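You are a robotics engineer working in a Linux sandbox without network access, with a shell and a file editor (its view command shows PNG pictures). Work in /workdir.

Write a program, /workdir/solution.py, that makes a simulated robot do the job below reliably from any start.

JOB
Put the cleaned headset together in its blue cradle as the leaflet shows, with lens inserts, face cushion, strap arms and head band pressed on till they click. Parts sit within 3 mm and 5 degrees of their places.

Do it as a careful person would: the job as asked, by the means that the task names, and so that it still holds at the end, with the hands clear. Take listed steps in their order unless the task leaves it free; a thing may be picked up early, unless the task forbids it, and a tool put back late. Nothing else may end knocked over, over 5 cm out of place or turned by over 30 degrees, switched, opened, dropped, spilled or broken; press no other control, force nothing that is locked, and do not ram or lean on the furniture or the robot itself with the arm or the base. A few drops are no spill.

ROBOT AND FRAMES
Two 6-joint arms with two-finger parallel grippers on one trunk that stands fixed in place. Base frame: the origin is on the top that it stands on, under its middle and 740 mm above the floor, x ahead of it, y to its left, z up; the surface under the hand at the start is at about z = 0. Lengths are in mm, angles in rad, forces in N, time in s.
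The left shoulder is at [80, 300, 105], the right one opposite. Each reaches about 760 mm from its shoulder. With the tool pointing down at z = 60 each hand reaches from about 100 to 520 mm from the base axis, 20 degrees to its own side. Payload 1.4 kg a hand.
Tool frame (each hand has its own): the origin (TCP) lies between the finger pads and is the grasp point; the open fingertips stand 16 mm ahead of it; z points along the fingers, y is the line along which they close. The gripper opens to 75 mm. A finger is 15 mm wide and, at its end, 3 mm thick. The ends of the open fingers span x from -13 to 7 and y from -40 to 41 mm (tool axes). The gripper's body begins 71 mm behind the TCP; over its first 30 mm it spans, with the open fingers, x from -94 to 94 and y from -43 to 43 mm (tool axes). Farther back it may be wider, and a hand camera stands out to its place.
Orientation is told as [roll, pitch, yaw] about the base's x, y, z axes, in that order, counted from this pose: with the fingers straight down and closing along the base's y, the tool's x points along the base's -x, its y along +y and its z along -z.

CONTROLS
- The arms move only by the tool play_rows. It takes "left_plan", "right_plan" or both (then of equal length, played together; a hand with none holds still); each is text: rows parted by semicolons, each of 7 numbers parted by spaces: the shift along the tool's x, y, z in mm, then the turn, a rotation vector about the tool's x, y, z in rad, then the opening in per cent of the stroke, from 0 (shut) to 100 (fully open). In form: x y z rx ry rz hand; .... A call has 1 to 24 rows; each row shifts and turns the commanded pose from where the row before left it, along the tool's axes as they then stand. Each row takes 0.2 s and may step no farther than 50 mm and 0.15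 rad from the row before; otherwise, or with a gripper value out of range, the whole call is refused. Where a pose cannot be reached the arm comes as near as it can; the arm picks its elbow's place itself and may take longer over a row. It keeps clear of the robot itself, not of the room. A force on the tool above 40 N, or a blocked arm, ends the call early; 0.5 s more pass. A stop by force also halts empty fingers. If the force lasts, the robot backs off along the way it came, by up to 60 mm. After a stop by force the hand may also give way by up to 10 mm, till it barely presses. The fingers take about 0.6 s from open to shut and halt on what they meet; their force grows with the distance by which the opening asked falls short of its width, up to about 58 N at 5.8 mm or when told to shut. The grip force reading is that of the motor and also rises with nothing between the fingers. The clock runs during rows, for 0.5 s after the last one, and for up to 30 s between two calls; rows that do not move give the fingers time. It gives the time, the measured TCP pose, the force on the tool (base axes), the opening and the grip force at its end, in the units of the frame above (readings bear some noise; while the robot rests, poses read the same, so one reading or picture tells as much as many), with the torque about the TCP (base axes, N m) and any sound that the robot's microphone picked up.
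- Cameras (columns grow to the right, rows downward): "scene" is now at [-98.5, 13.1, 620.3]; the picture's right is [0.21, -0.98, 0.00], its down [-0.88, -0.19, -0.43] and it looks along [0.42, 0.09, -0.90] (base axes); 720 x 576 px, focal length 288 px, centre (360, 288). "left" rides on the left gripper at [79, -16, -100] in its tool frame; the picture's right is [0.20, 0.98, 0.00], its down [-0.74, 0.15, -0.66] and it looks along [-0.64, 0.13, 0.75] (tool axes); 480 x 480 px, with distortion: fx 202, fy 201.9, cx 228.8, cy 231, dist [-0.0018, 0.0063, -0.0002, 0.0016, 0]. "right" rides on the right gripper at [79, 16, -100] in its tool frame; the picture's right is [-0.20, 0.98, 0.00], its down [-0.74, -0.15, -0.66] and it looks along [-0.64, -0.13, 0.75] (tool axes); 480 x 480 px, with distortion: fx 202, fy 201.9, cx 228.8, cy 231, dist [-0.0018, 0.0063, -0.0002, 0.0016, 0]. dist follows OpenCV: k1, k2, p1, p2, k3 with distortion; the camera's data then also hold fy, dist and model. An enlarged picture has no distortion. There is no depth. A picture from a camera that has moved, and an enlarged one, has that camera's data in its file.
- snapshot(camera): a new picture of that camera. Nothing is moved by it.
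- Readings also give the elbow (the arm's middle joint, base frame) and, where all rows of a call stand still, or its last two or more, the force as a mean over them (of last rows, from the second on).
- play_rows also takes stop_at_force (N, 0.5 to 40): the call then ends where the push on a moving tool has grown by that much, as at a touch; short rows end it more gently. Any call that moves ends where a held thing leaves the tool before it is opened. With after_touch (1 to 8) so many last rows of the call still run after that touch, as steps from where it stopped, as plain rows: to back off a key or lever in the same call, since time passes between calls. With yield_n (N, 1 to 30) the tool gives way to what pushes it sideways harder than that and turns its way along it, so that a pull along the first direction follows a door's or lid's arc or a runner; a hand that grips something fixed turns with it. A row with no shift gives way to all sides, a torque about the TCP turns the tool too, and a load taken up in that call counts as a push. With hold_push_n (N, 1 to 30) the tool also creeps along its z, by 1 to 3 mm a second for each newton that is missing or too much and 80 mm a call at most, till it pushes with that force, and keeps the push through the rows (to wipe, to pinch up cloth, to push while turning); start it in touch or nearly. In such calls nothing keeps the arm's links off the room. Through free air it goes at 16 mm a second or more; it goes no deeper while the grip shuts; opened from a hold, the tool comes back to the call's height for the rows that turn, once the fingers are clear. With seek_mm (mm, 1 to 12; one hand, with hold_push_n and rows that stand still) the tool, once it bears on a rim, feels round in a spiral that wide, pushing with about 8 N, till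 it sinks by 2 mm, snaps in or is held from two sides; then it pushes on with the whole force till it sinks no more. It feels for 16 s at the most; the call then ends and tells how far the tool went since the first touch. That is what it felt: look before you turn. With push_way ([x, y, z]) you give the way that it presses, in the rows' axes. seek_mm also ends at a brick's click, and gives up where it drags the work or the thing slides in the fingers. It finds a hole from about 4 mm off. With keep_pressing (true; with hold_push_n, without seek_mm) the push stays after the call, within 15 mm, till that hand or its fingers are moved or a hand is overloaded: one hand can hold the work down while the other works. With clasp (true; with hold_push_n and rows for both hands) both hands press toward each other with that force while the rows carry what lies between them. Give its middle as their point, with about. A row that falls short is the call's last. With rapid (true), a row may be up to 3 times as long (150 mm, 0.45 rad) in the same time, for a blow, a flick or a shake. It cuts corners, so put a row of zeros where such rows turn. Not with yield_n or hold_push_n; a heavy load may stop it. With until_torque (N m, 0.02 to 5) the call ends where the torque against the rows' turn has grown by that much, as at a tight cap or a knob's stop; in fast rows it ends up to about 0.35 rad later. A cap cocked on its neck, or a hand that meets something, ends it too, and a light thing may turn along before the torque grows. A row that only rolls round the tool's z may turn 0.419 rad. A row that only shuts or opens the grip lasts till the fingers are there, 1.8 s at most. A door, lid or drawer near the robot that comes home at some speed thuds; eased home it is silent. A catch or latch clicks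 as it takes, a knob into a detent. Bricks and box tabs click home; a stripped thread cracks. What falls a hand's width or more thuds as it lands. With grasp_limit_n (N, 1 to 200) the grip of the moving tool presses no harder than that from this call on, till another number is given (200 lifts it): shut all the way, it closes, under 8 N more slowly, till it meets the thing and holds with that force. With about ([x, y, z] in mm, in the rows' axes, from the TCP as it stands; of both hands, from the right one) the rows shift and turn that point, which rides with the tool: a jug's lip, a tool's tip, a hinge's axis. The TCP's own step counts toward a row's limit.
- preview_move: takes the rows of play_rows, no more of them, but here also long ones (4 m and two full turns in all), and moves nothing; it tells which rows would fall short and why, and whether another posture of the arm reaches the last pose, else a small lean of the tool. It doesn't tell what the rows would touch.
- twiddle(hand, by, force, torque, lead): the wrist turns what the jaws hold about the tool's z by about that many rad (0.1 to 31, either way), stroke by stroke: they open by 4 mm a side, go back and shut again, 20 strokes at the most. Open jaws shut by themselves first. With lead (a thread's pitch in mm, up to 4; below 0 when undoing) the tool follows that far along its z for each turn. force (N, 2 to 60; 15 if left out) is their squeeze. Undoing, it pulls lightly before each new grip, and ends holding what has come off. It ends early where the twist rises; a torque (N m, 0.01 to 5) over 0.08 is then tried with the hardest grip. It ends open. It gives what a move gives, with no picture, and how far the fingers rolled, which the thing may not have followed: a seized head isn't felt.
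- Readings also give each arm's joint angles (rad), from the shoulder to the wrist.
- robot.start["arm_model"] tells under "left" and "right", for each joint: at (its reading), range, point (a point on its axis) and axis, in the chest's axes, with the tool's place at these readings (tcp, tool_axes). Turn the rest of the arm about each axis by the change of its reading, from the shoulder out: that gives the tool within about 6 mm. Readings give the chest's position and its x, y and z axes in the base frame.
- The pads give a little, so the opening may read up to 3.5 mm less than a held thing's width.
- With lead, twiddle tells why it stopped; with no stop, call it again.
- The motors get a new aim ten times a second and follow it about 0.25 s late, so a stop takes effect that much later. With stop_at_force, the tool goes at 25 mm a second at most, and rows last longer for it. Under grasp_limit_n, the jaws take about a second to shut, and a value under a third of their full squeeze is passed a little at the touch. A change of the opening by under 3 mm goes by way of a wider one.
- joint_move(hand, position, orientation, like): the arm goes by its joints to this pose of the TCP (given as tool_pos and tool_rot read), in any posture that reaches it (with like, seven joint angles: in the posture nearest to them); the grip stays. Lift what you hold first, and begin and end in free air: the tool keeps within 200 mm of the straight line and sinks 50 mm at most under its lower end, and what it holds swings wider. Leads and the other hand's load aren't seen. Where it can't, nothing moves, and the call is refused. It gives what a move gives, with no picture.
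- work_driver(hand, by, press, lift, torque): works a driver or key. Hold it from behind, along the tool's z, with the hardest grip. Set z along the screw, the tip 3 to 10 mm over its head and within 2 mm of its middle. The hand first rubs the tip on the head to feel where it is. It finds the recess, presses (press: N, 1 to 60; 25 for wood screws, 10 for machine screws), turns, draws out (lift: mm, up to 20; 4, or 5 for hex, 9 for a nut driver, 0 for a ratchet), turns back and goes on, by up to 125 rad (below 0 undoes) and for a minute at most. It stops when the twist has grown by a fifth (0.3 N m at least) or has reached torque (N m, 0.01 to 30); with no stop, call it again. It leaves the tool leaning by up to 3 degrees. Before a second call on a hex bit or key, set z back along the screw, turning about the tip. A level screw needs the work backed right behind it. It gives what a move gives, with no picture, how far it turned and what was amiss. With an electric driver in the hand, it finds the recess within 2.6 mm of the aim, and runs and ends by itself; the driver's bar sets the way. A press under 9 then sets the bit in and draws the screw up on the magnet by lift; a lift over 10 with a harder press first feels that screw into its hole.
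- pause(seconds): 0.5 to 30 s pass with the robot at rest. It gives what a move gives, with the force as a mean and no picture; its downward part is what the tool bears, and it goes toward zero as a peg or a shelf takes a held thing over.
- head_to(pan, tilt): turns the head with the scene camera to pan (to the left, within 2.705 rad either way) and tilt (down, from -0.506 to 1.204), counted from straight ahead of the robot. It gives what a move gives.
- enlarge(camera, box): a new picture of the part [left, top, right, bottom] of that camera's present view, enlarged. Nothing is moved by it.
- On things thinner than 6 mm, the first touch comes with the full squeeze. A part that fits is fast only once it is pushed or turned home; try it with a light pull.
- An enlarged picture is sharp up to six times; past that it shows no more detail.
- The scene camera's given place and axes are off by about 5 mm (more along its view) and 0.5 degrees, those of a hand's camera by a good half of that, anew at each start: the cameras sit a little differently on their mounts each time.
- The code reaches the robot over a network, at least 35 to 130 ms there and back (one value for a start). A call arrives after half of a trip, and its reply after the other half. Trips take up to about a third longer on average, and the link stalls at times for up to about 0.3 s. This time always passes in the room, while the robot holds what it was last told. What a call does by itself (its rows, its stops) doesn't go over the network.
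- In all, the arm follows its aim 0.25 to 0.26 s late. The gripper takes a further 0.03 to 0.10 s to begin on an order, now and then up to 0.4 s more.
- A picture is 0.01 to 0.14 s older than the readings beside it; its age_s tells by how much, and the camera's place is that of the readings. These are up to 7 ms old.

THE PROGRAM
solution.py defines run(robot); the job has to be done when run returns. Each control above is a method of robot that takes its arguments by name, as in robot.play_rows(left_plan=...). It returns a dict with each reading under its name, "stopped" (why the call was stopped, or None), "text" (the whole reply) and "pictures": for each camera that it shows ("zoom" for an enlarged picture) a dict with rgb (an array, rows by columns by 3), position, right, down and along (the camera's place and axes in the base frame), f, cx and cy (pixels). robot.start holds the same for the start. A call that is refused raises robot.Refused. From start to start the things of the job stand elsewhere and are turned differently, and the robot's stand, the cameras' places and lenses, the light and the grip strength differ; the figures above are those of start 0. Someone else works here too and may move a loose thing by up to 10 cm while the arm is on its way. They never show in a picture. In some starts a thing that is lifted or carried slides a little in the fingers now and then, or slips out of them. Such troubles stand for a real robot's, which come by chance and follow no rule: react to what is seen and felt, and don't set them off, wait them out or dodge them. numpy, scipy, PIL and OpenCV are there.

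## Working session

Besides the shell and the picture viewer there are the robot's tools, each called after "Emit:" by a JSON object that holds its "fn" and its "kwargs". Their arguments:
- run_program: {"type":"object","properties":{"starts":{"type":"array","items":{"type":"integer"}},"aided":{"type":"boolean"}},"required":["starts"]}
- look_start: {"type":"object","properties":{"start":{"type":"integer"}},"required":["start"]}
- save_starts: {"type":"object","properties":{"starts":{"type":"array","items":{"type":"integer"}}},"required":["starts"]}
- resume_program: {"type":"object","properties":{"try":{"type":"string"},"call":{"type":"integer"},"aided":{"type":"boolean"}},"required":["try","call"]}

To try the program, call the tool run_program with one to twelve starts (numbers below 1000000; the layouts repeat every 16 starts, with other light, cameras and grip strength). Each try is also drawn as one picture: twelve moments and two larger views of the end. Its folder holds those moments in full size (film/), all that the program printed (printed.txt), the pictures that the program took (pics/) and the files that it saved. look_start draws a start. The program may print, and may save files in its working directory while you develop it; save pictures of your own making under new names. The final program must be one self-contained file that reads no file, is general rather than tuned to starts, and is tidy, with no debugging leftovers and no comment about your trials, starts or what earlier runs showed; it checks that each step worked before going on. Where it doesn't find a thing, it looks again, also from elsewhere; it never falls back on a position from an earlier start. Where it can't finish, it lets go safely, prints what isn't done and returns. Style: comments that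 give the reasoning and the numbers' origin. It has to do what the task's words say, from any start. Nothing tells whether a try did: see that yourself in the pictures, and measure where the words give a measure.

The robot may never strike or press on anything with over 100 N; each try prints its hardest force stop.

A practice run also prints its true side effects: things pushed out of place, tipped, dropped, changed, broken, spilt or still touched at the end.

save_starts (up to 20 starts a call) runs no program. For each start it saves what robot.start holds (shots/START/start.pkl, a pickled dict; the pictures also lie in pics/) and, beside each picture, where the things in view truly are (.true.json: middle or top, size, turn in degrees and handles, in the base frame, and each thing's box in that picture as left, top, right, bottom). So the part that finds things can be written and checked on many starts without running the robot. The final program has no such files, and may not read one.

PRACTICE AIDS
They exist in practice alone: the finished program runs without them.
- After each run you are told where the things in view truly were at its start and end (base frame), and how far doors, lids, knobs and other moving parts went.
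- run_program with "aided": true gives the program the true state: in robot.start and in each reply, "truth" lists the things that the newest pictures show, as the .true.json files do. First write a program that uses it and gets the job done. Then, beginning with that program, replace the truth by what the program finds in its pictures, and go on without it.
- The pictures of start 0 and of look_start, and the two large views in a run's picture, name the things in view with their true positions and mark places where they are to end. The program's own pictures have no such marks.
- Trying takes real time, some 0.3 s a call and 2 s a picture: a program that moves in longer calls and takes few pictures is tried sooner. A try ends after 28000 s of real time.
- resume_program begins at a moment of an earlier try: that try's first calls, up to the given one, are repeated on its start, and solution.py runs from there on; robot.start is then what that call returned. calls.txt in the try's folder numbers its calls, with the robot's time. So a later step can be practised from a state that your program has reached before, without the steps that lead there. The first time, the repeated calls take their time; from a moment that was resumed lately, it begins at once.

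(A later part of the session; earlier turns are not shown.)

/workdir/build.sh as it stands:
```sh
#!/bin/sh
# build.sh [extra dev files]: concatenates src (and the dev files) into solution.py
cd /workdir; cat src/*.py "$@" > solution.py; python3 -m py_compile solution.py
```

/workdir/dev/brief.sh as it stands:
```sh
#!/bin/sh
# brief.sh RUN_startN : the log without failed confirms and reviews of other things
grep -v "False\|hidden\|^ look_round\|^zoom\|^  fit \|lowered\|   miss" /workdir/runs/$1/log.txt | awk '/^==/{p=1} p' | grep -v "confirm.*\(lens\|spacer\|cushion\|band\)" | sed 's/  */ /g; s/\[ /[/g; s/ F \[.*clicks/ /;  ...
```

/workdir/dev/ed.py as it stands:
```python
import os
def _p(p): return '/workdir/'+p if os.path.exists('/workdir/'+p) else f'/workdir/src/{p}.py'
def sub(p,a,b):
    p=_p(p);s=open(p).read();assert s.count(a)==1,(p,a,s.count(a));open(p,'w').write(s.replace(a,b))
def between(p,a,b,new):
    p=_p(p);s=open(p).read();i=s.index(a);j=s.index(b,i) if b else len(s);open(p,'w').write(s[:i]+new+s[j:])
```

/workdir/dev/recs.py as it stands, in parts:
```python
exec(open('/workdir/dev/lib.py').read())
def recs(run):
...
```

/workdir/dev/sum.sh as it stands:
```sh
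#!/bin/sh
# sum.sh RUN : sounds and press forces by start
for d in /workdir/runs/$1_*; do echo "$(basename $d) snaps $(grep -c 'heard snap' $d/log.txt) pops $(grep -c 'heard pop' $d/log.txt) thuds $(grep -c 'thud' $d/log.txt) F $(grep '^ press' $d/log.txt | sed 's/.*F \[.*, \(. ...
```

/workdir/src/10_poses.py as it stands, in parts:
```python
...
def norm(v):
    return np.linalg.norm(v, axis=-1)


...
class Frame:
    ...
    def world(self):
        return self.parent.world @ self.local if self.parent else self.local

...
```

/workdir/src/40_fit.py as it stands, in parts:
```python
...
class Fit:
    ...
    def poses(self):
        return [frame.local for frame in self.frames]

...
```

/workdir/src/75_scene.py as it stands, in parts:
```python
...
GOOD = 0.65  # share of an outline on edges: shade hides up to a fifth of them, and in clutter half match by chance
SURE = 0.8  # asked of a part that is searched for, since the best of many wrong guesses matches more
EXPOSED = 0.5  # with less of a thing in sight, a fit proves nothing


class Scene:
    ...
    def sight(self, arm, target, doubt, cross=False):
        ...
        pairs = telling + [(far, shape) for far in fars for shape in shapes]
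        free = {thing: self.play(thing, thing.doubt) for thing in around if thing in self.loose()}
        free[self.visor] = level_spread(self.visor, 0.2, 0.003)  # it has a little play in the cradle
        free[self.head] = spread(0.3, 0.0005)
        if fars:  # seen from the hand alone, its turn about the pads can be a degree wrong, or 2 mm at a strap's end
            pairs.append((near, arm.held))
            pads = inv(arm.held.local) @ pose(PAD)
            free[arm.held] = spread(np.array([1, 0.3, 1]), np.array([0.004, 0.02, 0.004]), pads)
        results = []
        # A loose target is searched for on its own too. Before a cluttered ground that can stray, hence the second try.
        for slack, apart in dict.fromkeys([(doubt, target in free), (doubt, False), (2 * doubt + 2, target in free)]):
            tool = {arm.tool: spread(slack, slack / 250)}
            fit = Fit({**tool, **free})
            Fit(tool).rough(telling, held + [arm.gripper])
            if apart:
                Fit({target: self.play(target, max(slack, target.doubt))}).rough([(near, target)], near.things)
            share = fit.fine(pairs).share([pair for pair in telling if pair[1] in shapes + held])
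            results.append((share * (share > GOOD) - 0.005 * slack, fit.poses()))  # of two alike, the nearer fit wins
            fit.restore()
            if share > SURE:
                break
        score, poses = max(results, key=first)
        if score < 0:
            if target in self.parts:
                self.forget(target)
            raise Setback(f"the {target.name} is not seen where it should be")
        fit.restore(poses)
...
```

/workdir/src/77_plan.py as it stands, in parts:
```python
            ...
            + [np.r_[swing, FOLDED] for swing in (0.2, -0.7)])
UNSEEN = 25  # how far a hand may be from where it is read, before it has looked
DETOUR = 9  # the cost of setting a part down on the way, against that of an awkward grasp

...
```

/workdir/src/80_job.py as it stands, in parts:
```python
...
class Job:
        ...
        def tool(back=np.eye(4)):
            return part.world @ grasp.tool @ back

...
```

```bash
cd /workdir && cat > /tmp/e.py <<'EOF'
import sys; sys.path.insert(0,'/workdir/dev')
from ed import *
sub('77_plan','''UNSEEN = 25  # how far a hand may be from where it is read, before it has looked
''','')
sub('75_scene','''EXPOSED = 0.5  # with less of a thing in sight, a fit proves nothing
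''','''EXPOSED = 0.5  # with less of a thing in sight, a fit proves nothing
UNSEEN = 25  # how far a hand may be from where it is read, before it has looked
''')
sub('75_scene','''        results = []
        # A loose target is searched for on its own too.''','''        # If a part seems farther off than the hand can be, it has been moved, unless it was just found there again.
        movable = target in self.parts and norm(target.world[:2, 3] - target.last_seen) > 10
        results, read = [], arm.tool.local[:3, 3]
        # A loose target is searched for on its own too.''')
sub('75_scene','''            results.append((share * (share > GOOD) - 0.005 * slack, fit.poses()))  # of two alike, the nearer fit wins
''','''            sound = share > GOOD and not (movable and norm(arm.tool.local[:3, 3] - read) > UNSEEN)
            results.append((share * sound - 0.005 * slack, fit.poses()))  # of two alike, the nearer fit wins
''')
EOF
python /tmp/e.py && ./build.sh dev/hooks.py && awk 'length>120{print FILENAME":"FNR": "length}' src/*.py; sed -n '/def sight/,$p' src/75_scene.py | sed -n '20,48p'
```

```text
            pads = inv(arm.held.local) @ pose(PAD)
            free[arm.held] = spread(np.array([1, 0.3, 1]), np.array([0.004, 0.02, 0.004]), pads)
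        # If a part seems farther off than the hand can be, it has been moved, unless it was just found there again.
        movable = target in self.parts and norm(target.world[:2, 3] - target.last_seen) > 10
        results, read = [], arm.tool.local[:3, 3]
        # A loose target is searched for on its own too. Before a cluttered ground that can stray, hence the second try.
        for slack, apart in dict.fromkeys([(doubt, target in free), (doubt, False), (2 * doubt + 2, target in free)]):
            tool = {arm.tool: spread(slack, slack / 250)}
            fit = Fit({**tool, **free})
            Fit(tool).rough(telling, held + [arm.gripper])
            if apart:
                Fit({target: self.play(target, max(slack, target.doubt))}).rough([(near, target)], near.things)
            share = fit.fine(pairs).share([pair for pair in telling if pair[1] in shapes + held])
            sound = share > GOOD and not (movable and norm(arm.tool.local[:3, 3] - read) > UNSEEN)
            results.append((share * sound - 0.005 * slack, fit.poses()))  # of two alike, the nearer fit wins
            fit.restore()
            if share > SURE:
                break
        score, poses = max(results, key=first)
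        if score < 0:
            if target in self.parts:
                self.forget(target)
            raise Setback(f"the {target.name} is not seen where it should be")
        fit.restore(poses)
        self.settle(target, near)
        target.doubt = 2
        arm.trust_sight()
```

Emit:
{"fn": "run_program", "kwargs": {"starts": [69,4,115,113,65,19,109,125,119,120,121,122]}}

```text
start 69: the program ran to its end; ended at 569 s after 348 calls; force stops 0; side effects: none; picture: runs/034_start69/film.png
truly, at the start (base frame, mm): spacer frame middle [180.0, 483.0, 5.0], turned 4.0 degrees; lens insert middle [321.0, 507.0, 7.0], turned 125.0 degrees; strap arm middle [225.0, 42.0, 68.0], turned -54.0 degrees; lens insert middle [400.0, 566.0, 7.0], turned 72.0 degrees; strap arm middle [258.0, -3.0, 68.0], turned -54.0 degrees; face cushion middle [253.0, -205.0, 16.0], turned 30.0 degrees; head band middle [427.0, 8.0, 46.0], turned 73.0 degrees; slotted block middle [242.0, 20.0, 15.0], turned -54.0 degrees; headset visor middle [310.0, 250.0, 39.0], turned -90.0 degrees
truly, at the end (base frame, mm): spacer frame middle [310.0, 250.0, 58.0], turned -90.0 degrees; lens insert middle [314.0, 218.0, 60.0], turned -31.0 degrees; strap arm middle [310.0, 341.0, 83.0], turned 90.0 degrees; lens insert middle [314.0, 282.0, 60.0], turned 65.0 degrees; strap arm middle [310.0, 159.0, 83.0], turned -90.0 degrees; face cushion middle [310.0, 250.0, 79.0], turned -90.0 degrees; head band middle [310.0, 250.0, 167.0], turned 90.0 degrees; headset visor middle [310.0, 250.0, 39.0], turned -90.0 degrees; leaflet middle [612.0, 320.0, 133.0], turned -90.0 degrees; slotted block middle [243.0, 18.0, 15.0], turned -54.0 degrees
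The headset is together. | t 569.2 real 754

start 4: the program ran to its end; ended at 499 s after 303 calls; force stops 0; side effects: none; picture: runs/034_start4/film.png
truly, at the start (base frame, mm): spacer frame middle [418.0, 375.0, 5.0], turned -84.0 degrees; lens insert middle [438.0, 115.0, 7.0], turned 38.0 degrees; strap arm middle [243.0, -67.0, 68.0], turned -116.0 degrees; lens insert middle [242.0, 304.0, 7.0], turned -98.0 degrees; strap arm middle [218.0, -117.0, 68.0], turned -116.0 degrees; face cushion middle [405.0, -128.0, 16.0], turned -75.0 degrees; head band middle [396.0, -264.0, 46.0], turned -6.0 degrees; headset visor middle [310.0, 100.0, 39.0], turned -90.0 degrees; leaflet middle [607.0, 111.0, 133.0], turned -89.0 degrees; slotted block middle [231.0, -92.0, 15.0], turned -116.0 degrees
truly, at the end (base frame, mm): spacer frame middle [310.0, 100.0, 58.0], turned -90.0 degrees; lens insert middle [314.0, 68.0, 60.0], turned -160.0 degrees; strap arm middle [310.0, 191.0, 83.0], turned -90.0 degrees; lens insert middle [314.0, 132.0, 60.0], turned -124.0 degrees; strap arm middle [310.0, 9.0, 83.0], turned -90.0 degrees; face cushion middle [310.0, 100.0, 79.0], turned -90.0 degrees; head band middle [310.0, 100.0, 167.0], turned 90.0 degrees; headset visor middle [310.0, 100.0, 39.0], turned -90.0 degrees; slotted block middle [232.0, -95.0, 15.0], turned -116.0 degrees; leaflet middle [607.0, 111.0, 133.0], turned -89.0 degrees
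The headset is together. | t 499.1 real 686

start 115: the program ran to its end; ended at 482 s after 298 calls; force stops 0; side effects: none; picture: runs/034_start115/film.png
truly, at the start (base frame, mm): spacer frame middle [401.0, 264.0, 5.0], turned -5.0 degrees; lens insert middle [138.0, 7.0, 7.0], turned -5.0 degrees; strap arm middle [184.0, -175.0, 68.0], turned -76.0 degrees; lens insert middle [241.0, 143.0, 7.0], turned -136.0 degrees; strap arm middle [198.0, -229.0, 68.0], turned -76.0 degrees; face cushion middle [453.0, -195.0, 16.0], turned -81.0 degrees; head band middle [262.0, -351.0, 46.0], turned -162.0 degrees; slotted block middle [191.0, -202.0, 15.0], turned -76.0 degrees; headset visor middle [310.0, -50.0, 39.0], turned -90.0 degrees; leaflet middle [619.0, -50.0, 133.0], turned -90.0 degrees
truly, at the end (base frame, mm): spacer frame middle [310.0, -51.0, 58.0], turned -90.0 degrees; lens insert middle [314.0, -82.0, 60.0], turned 155.0 degrees; strap arm middle [309.0, 41.0, 83.0], turned -90.0 degrees; lens insert middle [314.0, -18.0, 60.0], turned 131.0 degrees; strap arm middle [310.0, -141.0, 83.0], turned -90.0 degrees; face cushion middle [310.0, -50.0, 79.0], turned -90.0 degrees; head band middle [310.0, -50.0, 167.0], turned -90.0 degrees; slotted block middle [191.0, -202.0, 15.0], turned -75.0 degrees; headset visor middle [310.0, -50.0, 39.0], turned -90.0 degrees
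the spacer frame is not seen where it should be
The headset is together. | t 482.4 real 676

start 113: the program ran to its end; ended at 540 s after 341 calls; force stops 0; side effects: none; picture: runs/034_start113/film.png
truly, at the start (base frame, mm): spacer frame middle [411.0, 316.0, 5.0], turned 29.0 degrees; lens insert middle [162.0, 84.0, 7.0], turned -31.0 degrees; strap arm middle [229.0, -105.0, 68.0], turned -96.0 degrees; lens insert middle [453.0, 78.0, 7.0], turned -104.0 degrees; strap arm middle [223.0, -161.0, 68.0], turned -96.0 degrees; face cushion middle [363.0, -153.0, 16.0], turned 176.0 degrees; head band middle [365.0, -351.0, 46.0], turned -16.0 degrees; slotted block middle [226.0, -133.0, 15.0], turned -96.0 degrees; headset visor middle [310.0, 50.0, 39.0], turned -90.0 degrees; leaflet middle [619.0, 50.0, 133.0], turned -90.0 degrees
truly, at the end (base frame, mm): spacer frame middle [310.0, 51.0, 58.0], turned -90.0 degrees; lens insert middle [314.0, 82.0, 60.0], turned 40.0 degrees; strap arm middle [310.0, 142.0, 83.0], turned -91.0 degrees; lens insert middle [314.0, 18.0, 60.0], turned 4.0 degrees; strap arm middle [309.0, -41.0, 83.0], turned -90.0 degrees; face cushion middle [310.0, 50.0, 79.0], turned -90.0 degrees; head band middle [310.0, 50.0, 167.0], turned 90.0 degrees; slotted block middle [226.0, -133.0, 15.0], turned -95.0 degrees; headset visor middle [310.0, 50.0, 39.0], turned -90.0 degrees
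the lens insert is not seen where it should be
The headset is together. | t 540.3 real 732

start 65: the program ran to its end; ended at 536 s after 339 calls; force stops 0; side effects: none; picture: runs/034_start65/film.png
truly, at the start (base frame, mm): spacer frame middle [411.0, 316.0, 5.0], turned 29.0 degrees; lens insert middle [162.0, 84.0, 7.0], turned -31.0 degrees; strap arm middle [229.0, -105.0, 68.0], turned -96.0 degrees; lens insert middle [453.0, 78.0, 7.0], turned -104.0 degrees; strap arm middle [223.0, -161.0, 68.0], turned -96.0 degrees; face cushion middle [363.0, -153.0, 16.0], turned 176.0 degrees; head band middle [365.0, -351.0, 46.0], turned -16.0 degrees; slotted block middle [226.0, -133.0, 15.0], turned -96.0 degrees; headset visor middle [310.0, 50.0, 39.0], turned -90.0 degrees; leaflet middle [619.0, 50.0, 133.0], turned -90.0 degrees
truly, at the end (base frame, mm): spacer frame middle [310.0, 50.0, 58.0], turned -90.0 degrees; lens insert middle [314.0, 18.0, 60.0], turned 30.0 degrees; strap arm middle [310.0, 141.0, 83.0], turned -90.0 degrees; lens insert middle [314.0, 82.0, 60.0], turned -105.0 degrees; strap arm middle [310.0, -42.0, 83.0], turned -90.0 degrees; face cushion middle [310.0, 50.0, 79.0], turned -90.0 degrees; head band middle [310.0, 50.0, 167.0], turned 90.0 degrees; slotted block middle [227.0, -132.0, 15.0], turned -96.0 degrees; headset visor middle [310.0, 50.0, 39.0], turned -90.0 degrees
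the lens insert is not seen where it should be
the spacer frame is not seen where it should be
The headset is together. | t 536.1 real 763

start 19: the program ran to its end; ended at 506 s after 311 calls; force stops 0; side effects: none; picture: runs/034_start19/film.png
truly, at the start (base frame, mm): spacer frame middle [401.0, 264.0, 5.0], turned -5.0 degrees; lens insert middle [138.0, 7.0, 7.0], turned -5.0 degrees; strap arm middle [184.0, -175.0, 68.0], turned -76.0 degrees; lens insert middle [241.0, 143.0, 7.0], turned -136.0 degrees; strap arm middle [198.0, -229.0, 68.0], turned -76.0 degrees; face cushion middle [453.0, -195.0, 16.0], turned -81.0 degrees; head band middle [262.0, -351.0, 46.0], turned -162.0 degrees; slotted block middle [191.0, -202.0, 15.0], turned -76.0 degrees; headset visor middle [310.0, -50.0, 39.0], turned -90.0 degrees; leaflet middle [619.0, -50.0, 133.0], turned -90.0 degrees
truly, at the end (base frame, mm): spacer frame middle [311.0, -50.0, 58.0], turned -90.0 degrees; lens insert middle [314.0, -82.0, 60.0], turned -30.0 degrees; strap arm middle [311.0, 42.0, 83.0], turned -90.0 degrees; lens insert middle [314.0, -18.0, 60.0], turned -102.0 degrees; strap arm middle [310.0, -141.0, 83.0], turned -90.0 degrees; face cushion middle [310.0, -50.0, 79.0], turned -90.0 degrees; head band middle [310.0, -50.0, 167.0], turned -90.0 degrees; slotted block middle [193.0, -202.0, 15.0], turned -75.0 degrees; headset visor middle [310.0, -50.0, 39.0], turned -90.0 degrees
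The headset is together. | t 506.3 real 679

start 109: the program ran to its end; ended at 578 s after 353 calls; force stops 0; side effects: none; picture: runs/034_start109/film.png
truly, at the start (base frame, mm): spacer frame middle [234.0, 500.0, 5.0], turned 104.0 degrees; lens insert middle [361.0, 98.0, 7.0], turned 171.0 degrees; strap arm middle [256.0, -50.0, 68.0], turned -101.0 degrees; lens insert middle [62.0, 114.0, 7.0], turned -69.0 degrees; strap arm middle [246.0, -105.0, 68.0], turned -101.0 degrees; face cushion middle [368.0, -222.0, 16.0], turned 20.0 degrees; head band middle [409.0, -74.0, 46.0], turned -3.0 degrees; leaflet middle [512.0, 229.0, 133.0], turned -89.0 degrees; headset visor middle [260.0, 150.0, 39.0], turned -90.0 degrees; slotted block middle [251.0, -77.0, 15.0], turned -101.0 degrees
truly, at the end (base frame, mm): spacer frame middle [259.0, 150.0, 58.0], turned -90.0 degrees; lens insert middle [264.0, 182.0, 60.0], turned 20.0 degrees; strap arm middle [259.0, 58.0, 83.0], turned -90.0 degrees; lens insert middle [264.0, 118.0, 60.0], turned 150.0 degrees; strap arm middle [260.0, 241.0, 83.0], turned -90.0 degrees; face cushion middle [260.0, 150.0, 79.0], turned -90.0 degrees; head band middle [260.0, 150.0, 167.0], turned 90.0 degrees; headset visor middle [260.0, 150.0, 39.0], turned -90.0 degrees; leaflet middle [512.0, 229.0, 133.0], turned -89.0 degrees; slotted block middle [251.0, -79.0, 15.0], turned -100.0 degrees
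the spacer frame is not seen where it should be
The headset is together. | t 578.4 real 763

start 125: the program ran to its end; ended at 523 s after 314 calls; force stops 0; side effects: none; picture: runs/034_start125/film.png
truly, at the start (base frame, mm): spacer frame middle [234.0, 500.0, 5.0], turned 104.0 degrees; lens insert middle [361.0, 98.0, 7.0], turned 171.0 degrees; strap arm middle [256.0, -50.0, 68.0], turned -101.0 degrees; lens insert middle [62.0, 114.0, 7.0], turned -69.0 degrees; strap arm middle [246.0, -105.0, 68.0], turned -101.0 degrees; face cushion middle [368.0, -222.0, 16.0], turned 20.0 degrees; head band middle [409.0, -74.0, 46.0], turned -3.0 degrees; leaflet middle [512.0, 229.0, 133.0], turned -89.0 degrees; headset visor middle [260.0, 150.0, 39.0], turned -90.0 degrees; slotted block middle [251.0, -77.0, 15.0], turned -101.0 degrees
truly, at the end (base frame, mm): spacer frame middle [260.0, 150.0, 58.0], turned -90.0 degrees; lens insert middle [264.0, 182.0, 60.0], turned -161.0 degrees; strap arm middle [260.0, 59.0, 83.0], turned -90.0 degrees; lens insert middle [264.0, 118.0, 60.0], turned -10.0 degrees; strap arm middle [260.0, 241.0, 83.0], turned -90.0 degrees; face cushion middle [260.0, 150.0, 79.0], turned -90.0 degrees; head band middle [260.0, 150.0, 167.0], turned 90.0 degrees; headset visor middle [260.0, 150.0, 39.0], turned -90.0 degrees; leaflet middle [512.0, 229.0, 133.0], turned -89.0 degrees; slotted block middle [252.0, -81.0, 15.0], turned -101.0 degrees
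The headset is together. | t 523.0 real 699

start 119: the program ran to its end; ended at 628 s after 363 calls; force stops 0; side effects: none; picture: runs/034_start119/film.png
truly, at the start (base frame, mm): spacer frame middle [225.0, 148.0, 5.0], turned 32.0 degrees; lens insert middle [514.0, -219.0, 7.0], turned -65.0 degrees; strap arm middle [489.0, -299.0, 68.0], turned -42.0 degrees; lens insert middle [222.0, -292.0, 7.0], turned 136.0 degrees; strap arm middle [531.0, -336.0, 68.0], turned -42.0 degrees; face cushion middle [486.0, -528.0, 16.0], turned 145.0 degrees; head band middle [328.0, -382.0, 46.0], turned 3.0 degrees; leaflet middle [543.0, 49.0, 133.0], turned -45.0 degrees
truly, at the end (base frame, mm): spacer frame middle [326.0, -170.0, 58.0], turned -45.0 degrees; lens insert middle [306.0, -145.0, 60.0], turned -60.0 degrees; strap arm middle [390.0, -235.0, 83.0], turned -45.0 degrees; lens insert middle [351.0, -190.0, 60.0], turned -55.0 degrees; strap arm middle [261.0, -106.0, 83.0], turned -45.0 degrees; face cushion middle [326.0, -170.0, 79.0], turned -45.0 degrees; head band middle [326.0, -170.0, 167.0], turned 135.0 degrees; headset visor middle [326.0, -170.0, 39.0], turned -45.0 degrees; slotted block middle [511.0, -318.0, 15.0], turned -42.0 degrees; leaflet middle [543.0, 49.0, 133.0], turned -45.0 degrees
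the lens insert did not go home
The headset is together. | t 627.6 real 857

start 120: the program ran to its end; ended at 493 s after 291 calls; force stops 0; side effects: none; picture: runs/034_start120/film.png
truly, at the start (base frame, mm): spacer frame middle [306.0, 321.0, 5.0], turned 156.0 degrees; lens insert middle [403.0, 473.0, 7.0], turned -132.0 degrees; strap arm middle [187.0, 43.0, 68.0], turned -96.0 degrees; lens insert middle [200.0, 163.0, 7.0], turned -116.0 degrees; strap arm middle [181.0, -13.0, 68.0], turned -96.0 degrees; face cushion middle [406.0, -221.0, 16.0], turned 137.0 degrees; head band middle [241.0, -363.0, 46.0], turned 169.0 degrees; headset visor middle [310.0, 100.0, 39.0], turned -90.0 degrees; leaflet middle [602.0, 98.0, 133.0], turned -91.0 degrees; slotted block middle [184.0, 15.0, 15.0], turned -96.0 degrees
truly, at the end (base frame, mm): spacer frame middle [310.0, 100.0, 58.0], turned -90.0 degrees; lens insert middle [314.0, 132.0, 60.0], turned 17.0 degrees; strap arm middle [310.0, 9.0, 83.0], turned -90.0 degrees; lens insert middle [314.0, 68.0, 60.0], turned -70.0 degrees; strap arm middle [309.0, 192.0, 83.0], turned -90.0 degrees; face cushion middle [310.0, 100.0, 79.0], turned -90.0 degrees; head band middle [310.0, 100.0, 167.0], turned -90.0 degrees; headset visor middle [310.0, 100.0, 39.0], turned -90.0 degrees; slotted block middle [184.0, 11.0, 15.0], turned -96.0 degrees
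The headset is together. | t 493.1 real 649

start 121: the program ran to its end; ended at 641 s after 361 calls; force stops 0; side effects: none; picture: runs/034_start121/film.png
truly, at the start (base frame, mm): spacer frame middle [290.0, 551.0, 5.0], turned -135.0 degrees; lens insert middle [163.0, 150.0, 7.0], turned 31.0 degrees; strap arm middle [263.0, 91.0, 68.0], turned -94.0 degrees; strap arm middle [259.0, 36.0, 68.0], turned -94.0 degrees; face cushion middle [409.0, -99.0, 16.0], turned -26.0 degrees; head band middle [197.0, -158.0, 46.0], turned 65.0 degrees; slotted block middle [261.0, 63.0, 15.0], turned -94.0 degrees; headset visor middle [310.0, 250.0, 39.0], turned -90.0 degrees
truly, at the end (base frame, mm): spacer frame middle [310.0, 250.0, 58.0], turned -90.0 degrees; lens insert middle [314.0, 218.0, 60.0], turned 170.0 degrees; strap arm middle [310.0, 159.0, 83.0], turned -90.0 degrees; lens insert middle [314.0, 282.0, 60.0], turned -116.0 degrees; strap arm middle [310.0, 341.0, 83.0], turned -90.0 degrees; face cushion middle [310.0, 250.0, 79.0], turned -90.0 degrees; head band middle [310.0, 250.0, 167.0], turned 90.0 degrees; headset visor middle [310.0, 250.0, 39.0], turned -90.0 degrees; slotted block middle [263.0, 61.0, 15.0], turned -94.0 degrees; leaflet middle [596.0, 275.0, 133.0], turned -87.0 degrees
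The headset is together. | t 641.3 real 795

start 122: the program ran to its end; ended at 559 s after 354 calls; force stops 0; side effects: none; picture: runs/034_start122/film.png
truly, at the start (base frame, mm): spacer frame middle [410.0, 300.0, 5.0], turned -101.0 degrees; lens insert middle [460.0, 118.0, 7.0], turned -82.0 degrees; strap arm middle [316.0, -162.0, 68.0], turned -64.0 degrees; lens insert middle [191.0, 185.0, 7.0], turned 174.0 degrees; strap arm middle [341.0, -213.0, 68.0], turned -64.0 degrees; face cushion middle [435.0, -170.0, 16.0], turned -88.0 degrees; head band middle [369.0, -350.0, 46.0], turned 153.0 degrees; slotted block middle [328.0, -188.0, 15.0], turned -64.0 degrees; headset visor middle [310.0, 50.0, 39.0], turned -90.0 degrees; leaflet middle [619.0, 50.0, 133.0], turned -90.0 degrees
truly, at the end (base frame, mm): spacer frame middle [310.0, 50.0, 58.0], turned -90.0 degrees; lens insert middle [314.0, 82.0, 60.0], turned 65.0 degrees; strap arm middle [310.0, -41.0, 83.0], turned -90.0 degrees; lens insert middle [314.0, 18.0, 60.0], turned -150.0 degrees; strap arm middle [310.0, 141.0, 83.0], turned -90.0 degrees; face cushion middle [310.0, 50.0, 79.0], turned -90.0 degrees; head band middle [310.0, 50.0, 167.0], turned -90.0 degrees; slotted block middle [330.0, -187.0, 15.0], turned -64.0 degrees; headset visor middle [310.0, 50.0, 39.0], turned -90.0 degrees
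the strap arm did not slip on
the strap arm has stopped too high to be let go
The headset is together. | t 558.6 real 762
```

```bash
cd /workdir && ls && dev/sum.sh 034
```

```text
__pycache__
build.sh
dev
pics
runs
shots
solution.py
src
start0
034_start109 snaps 6 pops 0 thuds 0 F 6.1 2.1 3.0 0.3 8.8 4.4 7.5  stops 1
034_start113 snaps 6 pops 0 thuds 0 F 5.4 3.9 0.3 2.6 7.3 5.3 8.1  stops 0
034_start115 snaps 6 pops 0 thuds 0 F 1.3 6.8 0.9 3.3 6.6 6.6 10.5  stops 0
034_start119 snaps 6 pops 0 thuds 0 F 7.6 5.0 3.7 -0.9 3.6 3.2 11.0 6.8  stops 0
034_start120 snaps 6 pops 0 thuds 0 F -0.1 4.9 -0.6 5.8 4.5 5.5 6.5  stops 0
034_start121 snaps 6 pops 0 thuds 0 F 2.1 2.7 1.7 6.6 7.8 6.6 6.1  stops 0
034_start122 snaps 6 pops 0 thuds 0 F 4.5 4.5 -0.4 9.5 6.6 2.7 6.9 4.5  stops 0
034_start125 snaps 6 pops 0 thuds 0 F 9.9 3.3 -0.3 4.4 8.7 3.8 7.6  stops 1
034_start19 snaps 6 pops 0 thuds 0 F 5.1 6.8 9.5 6.6 8.7 11.8 6.8  stops 0
034_start4 snaps 6 pops 0 thuds 0 F 2.3 3.3 -0.9 6.5 8.1 12.3 9.2  stops 0
034_start65 snaps 6 pops 0 thuds 0 F 9.0 2.3 1.8 5.4 6.2 7.1 10.0  stops 0
034_start69 snaps 6 pops 0 thuds 0 F 8.4 3.3 0.4 6.9 6.7 9.4 7.5  stops 0
```

```bash
cd /workdir && wc -l src/*.py && cat build.sh && dev/brief.sh 034_start122 | head -80
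```

```text
   89 src/10_poses.py
   96 src/20_kin.py
  245 src/30_shapes.py
  238 src/40_fit.py
  176 src/50_arm.py
  103 src/60_parts.py
  109 src/70_find.py
  288 src/75_scene.py
  205 src/77_plan.py
  309 src/80_job.py
 1858 total
#!/bin/sh
# build.sh [extra dev files]: concatenates src (and the dev files) into solution.py
cd /workdir; cat src/*.py "$@" > solution.py; python3 -m py_compile solution.py
== lens insert [188.4 185.6 148.5] left w 46 lean 0 seat [312.9 19.5 53.1 -89.7] t 40.1 
 sight [20] 1 ins100 | [-1.9 -1.6 -2.5 -0.2 -1.1 -0.6] 
 sight [21] 1 ins98 | [0.4 -0.3 0. -0.1 -0.1 -0.1] 
 sight [22] 1 ins86 | [-0.4 0.3 0.4 -0. 0.1 -0. ] 
 held 44.3 off plan [-0. 0. -0.1 0. -0. 0. ]
 feel [23] 3 ins85 | [0. 0. 0. 0. 0. 0.] [1.1 0.3 -0. 0. -0.3 0.2]
 sight [24] 2 ins89 cra95 vis95 cus100 | [-1. -0.2 3.1 -0.6 0. 0.5] [0. 0. 0. -0. 0. -0.]
 sight [25] 3 ins83 cra97 vis95 | [0.4 -0.1 -0.4 -0.1 0.3 -0.1] [-0. 0. -0. -0. 0. 0.]
 sight [26, 27] 4 cra98/99 vis90/82 ins78/78 | [-0.4 -0.1 0.3 0.1 -0.3 0. ] [0.4 -0.1 -0.7 -0. 0.4 -0. ]
 >> 84.4 heard snap
 fit_on off [0.5 -0.1 0. 0.3 0.3 0.3]  True t 84.4
 press off [0.5 -0.1 0. 0.3 0.3 0.3]  True t 84.4
 confirm [29] head strap arm True [100] [338.3 -209.9 7.6 -65.2] from guess 1
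 confirm [30] head strap arm True [100] [313.3 -159.8 7.5 -65. ] from guess 1
== lens insert [459.3 120.7 -28.2] left w 46 lean 0 seat [312.5 83.6 53. -89.7] t 97.5 
 sight [34] 1 ins97 | [2.2 0.8 -2. -0.2 -1.2 -0.1] 
 sight [35] 1 ins96 | [-0.2 0.3 0.2 -0. -0.1 0. ] 
 sight [36] 1 ins92 | [0. -0.2 0.3 -0. 0. 0. ] 
 held 44.1 off plan [-0.5 0. 0.2 0. 0. 0. ]
 feel [37] 2 ins90 | [0. 0. 0. 0. 0. 0.] [0.5 0.3 -0.1 -0.4 -0.3 0.1]
 sight [38] 2 ins93 cra91 vis94 cus87 fra90 ins97 | [-0.3 -0.1 -0.3 0.2 -0.1 -0. ] [0.1 0. 0. -0. 0. -0. ]
 sight [39] 2 ins91 cra92 vis93 cus96 fra89 ins95 | [-0.6 -0.6 0.1 0.2 -0.1 -0.1] [0. 0. 0. -0. 0. -0.]
 trim left [0.5 -0.4 -0. ] leeway 0.35
 sight [40, 41] 2 cra95/98 vis93/84 cus98 fra87 ins95/100 ins93/85 | [0.7 0.5 0.4 -0.2 0.1 0. ] [0.2 -0.1 -0.3 -0. 0.5 0. ]
 sight [42, 43] 2 cra93/99 vis84/84 cus97 fra95 ins94/100 ins85/81 | [0.5 -0.6 -0.2 0. 0. 0.1] [0.1 -0. -0.3 -0. -0.1 0. ]
 >> 151.0 heard snap
 press off [0.4 -0.2 -1.1 -0. -0.1 -0. ]  True t 151.0
 confirm [45] head strap arm True [100] [337.4 -209.5 7.5 -65.2] from guess 1
 confirm [46] head strap arm True [99] [312.4 -159.5 7.4 -65.2] from guess 1
== spacer frame [407. 302.6 -101.1] left w 7.7 lean 15 seat [308.5 51.6 53. -89.7] t 163.4 
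 sight [49] 1 cra100 fra86 | [-1.6 1.7 1.2 0.2 0.4 0. ] 
 sight [50] 1 fra85 | [-0.9 1. 0. -0.2 0.1 0. ] 
 sight [51] 1 fra88 | [1. -0.8 -0.8 -0. 0.1 0. ] 
 trim left [-1. 0.3 -0.2] leeway 0.30
 held 6.9 off plan [-0.5 0. -0.1 0. -0.2 0. ]
 feel [52] 3 fra87 | [0. 0. 0. 0. 0. 0.] [0.5 0.2 -1. -0.3 0.1 0. ]
 sight [53] 2 fra88 cra96 vis90 blo84 cus92 ins100 ins100 | [2. -2.4 1.8 0.5 0.2 0.2] [0. 0. -0. 0. 0. 0.1]
 sight [54] 2 fra88 cra92 vis87 blo0 cus91 ins94 ins97 | [-0.5 0.6 0.1 -0.2 0. -0. ] [0. 0. -0. 0. 0. 0.]
 trim left [-0. -0.6 0.3 -0.3 -0.6 -1.3] leeway 0.46
 sight [55, 56] 2 cra95/98 vis86/81 cus86 ins93/88 ins96/89 fra84/90 | [0.1 -0.3 1.1 -0.1 0.1 0. ] [-0.1 -0.1 0.3 0.1 -0.1 -0. ]
 sight [57, 58] 3 cra94/98 vis74/80 cus0 ins100/86 ins95/92 fra87/93 | [-0.1 0.3 -0.8 -0.2 0.1 0. ] [0. -0. -0. 0. 0. 0.]
 confirm [60] head strap arm True [99] [336.8 -209.2 7.5 -65.3] from guess 1
 confirm [61] head strap arm True [100] [311.8 -159.4 7.4 -65.2] from guess 1
== face cushion [434.8 -167.7 -87.9] right w 12.6 lean 30 seat [308.5 51.4 63. -89.7] t 228.0 
 sight [63] 1 cra99 vis77 blo80 cus89 fra98 ins0 | [19.9 -1.9 -6.5 1.7 -0.9 0.2] 
 sight [64] 1 cra96 vis80 blo72 cus87 | [0.4 -0.5 1.2 0.1 -0.3 -0.2] 
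 sight [65] 1 cra97 vis84 blo88 cus90 | [-0.1 -0.2 0.3 0. 0.1 0.1] 
 held 10.9 off plan [0.9 0. -0.2 0. 0.1 0. ]
 feel [66] 2 cus91 | [0. 0. 0. 0. 0. 0.] [-0.3 -0.1 -0.2 -0.2 -0.1 0.1]
 sight [67] 3 cus87 cra100 vis100 fra96 ins100 ins0 | [-3.1 -0.3 4.6 -0.2 0.3 -0.4] [0.1 0. 0. 0.1 -0.1 -0.1]
 sight [68] 3 cus87 cra93 vis90 fra62 ins76 | [-0.4 0.8 -0.1 0.2 0.1 -0.1] [0. 0. 0. 0. -0. 0.]
 trim left [-0.6 -0.3 -1.4 -0.4 -0.3 0.1] leeway 0.61
 sight [69, 70] 3 cra94/99 vis75/83 fra57/97 ins89/78 cus88/96 ins76 | [-0.2 0.3 0.8 0.1 0.2 0. ] [-0.1 0. 0. 0.2 -0. -0.1]
 sight [71, 72] 3 cra91/98 vis64/83 fra87/96 ins94/76 ins83/80 cus84/95 | [0.1 -0.6 -0.2 -0. -0.3 -0.1] [0.1 -0. -0. 0.1 0.1 -0. ]
 >> 274.2 heard snap
 press off [0.2 0.3 -0.1 0. 0.2 0.1]  True t 274.2
 confirm [74] head strap arm True [100] [336.5 -209.1 7.4 -65.7] from guess 0
 confirm [75] head strap arm True [99] [311.5 -159.3 7.4 -65.2] from guess 0
== strap arm [336.5 -209.1 -65.7] right w 6 lean 58 seat [307.9 142.9 22.9 -89.8] t 287.9 
 sight [76] 1 blo69 arm94 arm95 | [-2.3 -2.9 -6.6 0.8 0.6 -0.1] 
 sight [77] 1 blo84 arm93 arm92 | [0.4 1.1 -0.8 0.2 -0.3 -0.4] 
 sight [78] 1 blo83 arm93 arm89 | [1.3 -0.6 0.2 0.1 -0. -0.2] 
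 held 5.0 off plan [0.5 0. -1.2 -0. 0.3 0. ]
 feel [79] 2 arm94 | [0. 0. 0. 0. 0. 0.] [-0.8 0.1 0.2 0.3 -1.3 0.2]
 sight [80, 81] 2 cus93/96 arm90/0 cra98 vis80 ins86 ins91 fra100 | [7.7 0.9 1.6 0. 0.6 -1.4] [0. 0. 0. -0.1 -0.2 0.1]
 sight [82, 83] 2 cra0/98 vis0/86 cus84/94 fra96/97 ins100/90 ins91/87 arm90/0 | [-0.2 1.4 0.1 0.6 -0.1 -0.1] [-0. -0. 0.1 -0. -0.
 sight [84] 2 arm93 cra100 vis92 cus85 fra91 ins100 ins100 | [-0.2 0.4 -0. 0.2 -0. 0.1] [-0. -0. -0. -0. 0. 0.]
 trim left [-0.3 -1. -2.2] leeway 0.41
 sight [85, 86] 2 cra100/98 vis77/80 cus88/96 fra78/98 ins100/0 ins100/72 arm95/0 | [1.2 -0.1 0.9 0.1 0.1 -0.2] [-0.1 -0. 0.3 0. 0
 sight [87, 88] 2 cra100/100 vis86/81 cus87/93 fra84/98 ins98/0 ins100/90 arm96/0 | [0.1 0.2 0.1 0. -0.1 0. ] [-0.1 -0.1 0.1 0. -0
 sight [89, 90] 2 cra100/98 vis69/82 cus85/98 fra98/95 ins85/0 arm96/0 ins0 | [-1.5 -0.8 1. 0. 0. 0. ] [-0.1 0. 0.2 0. 0.1 0. ]
 >> 364.5 heard snap
 press off [0.1 1.5 -0.6 0.4 -0. -0.1]  True t 364.5
 confirm [92] head strap arm True [98] [313. -159.4 8.4 -64.3] from guess 1
== strap arm [313. -159.4 -64.3] right w 6 lean 27 seat [308.9 -39.9 23. -89.7] t 380.8 
 sight [93] 1 cra89 blo91 arm97 | [1. -3.1 -0.5 1.1 0.1 0.7] 
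 sight [94] 1 cra100 blo89 arm92 | [1.3 -0.5 0.5 -0.5 -0.2 -0.4] 
 sight [95] 1 cra98 blo88 arm93 | [0.6 -1.3 0.6 -0.2 -0.1 -0.1] 
 held 5.0 off plan [-0.6 0. 0.2 0. 0.1 0. ]
 feel [96] 2 arm97 | [0. 0. 0. 0. 0. 0.] [0.2 0.2 -0.2 0.1 1.5 1. ]
```

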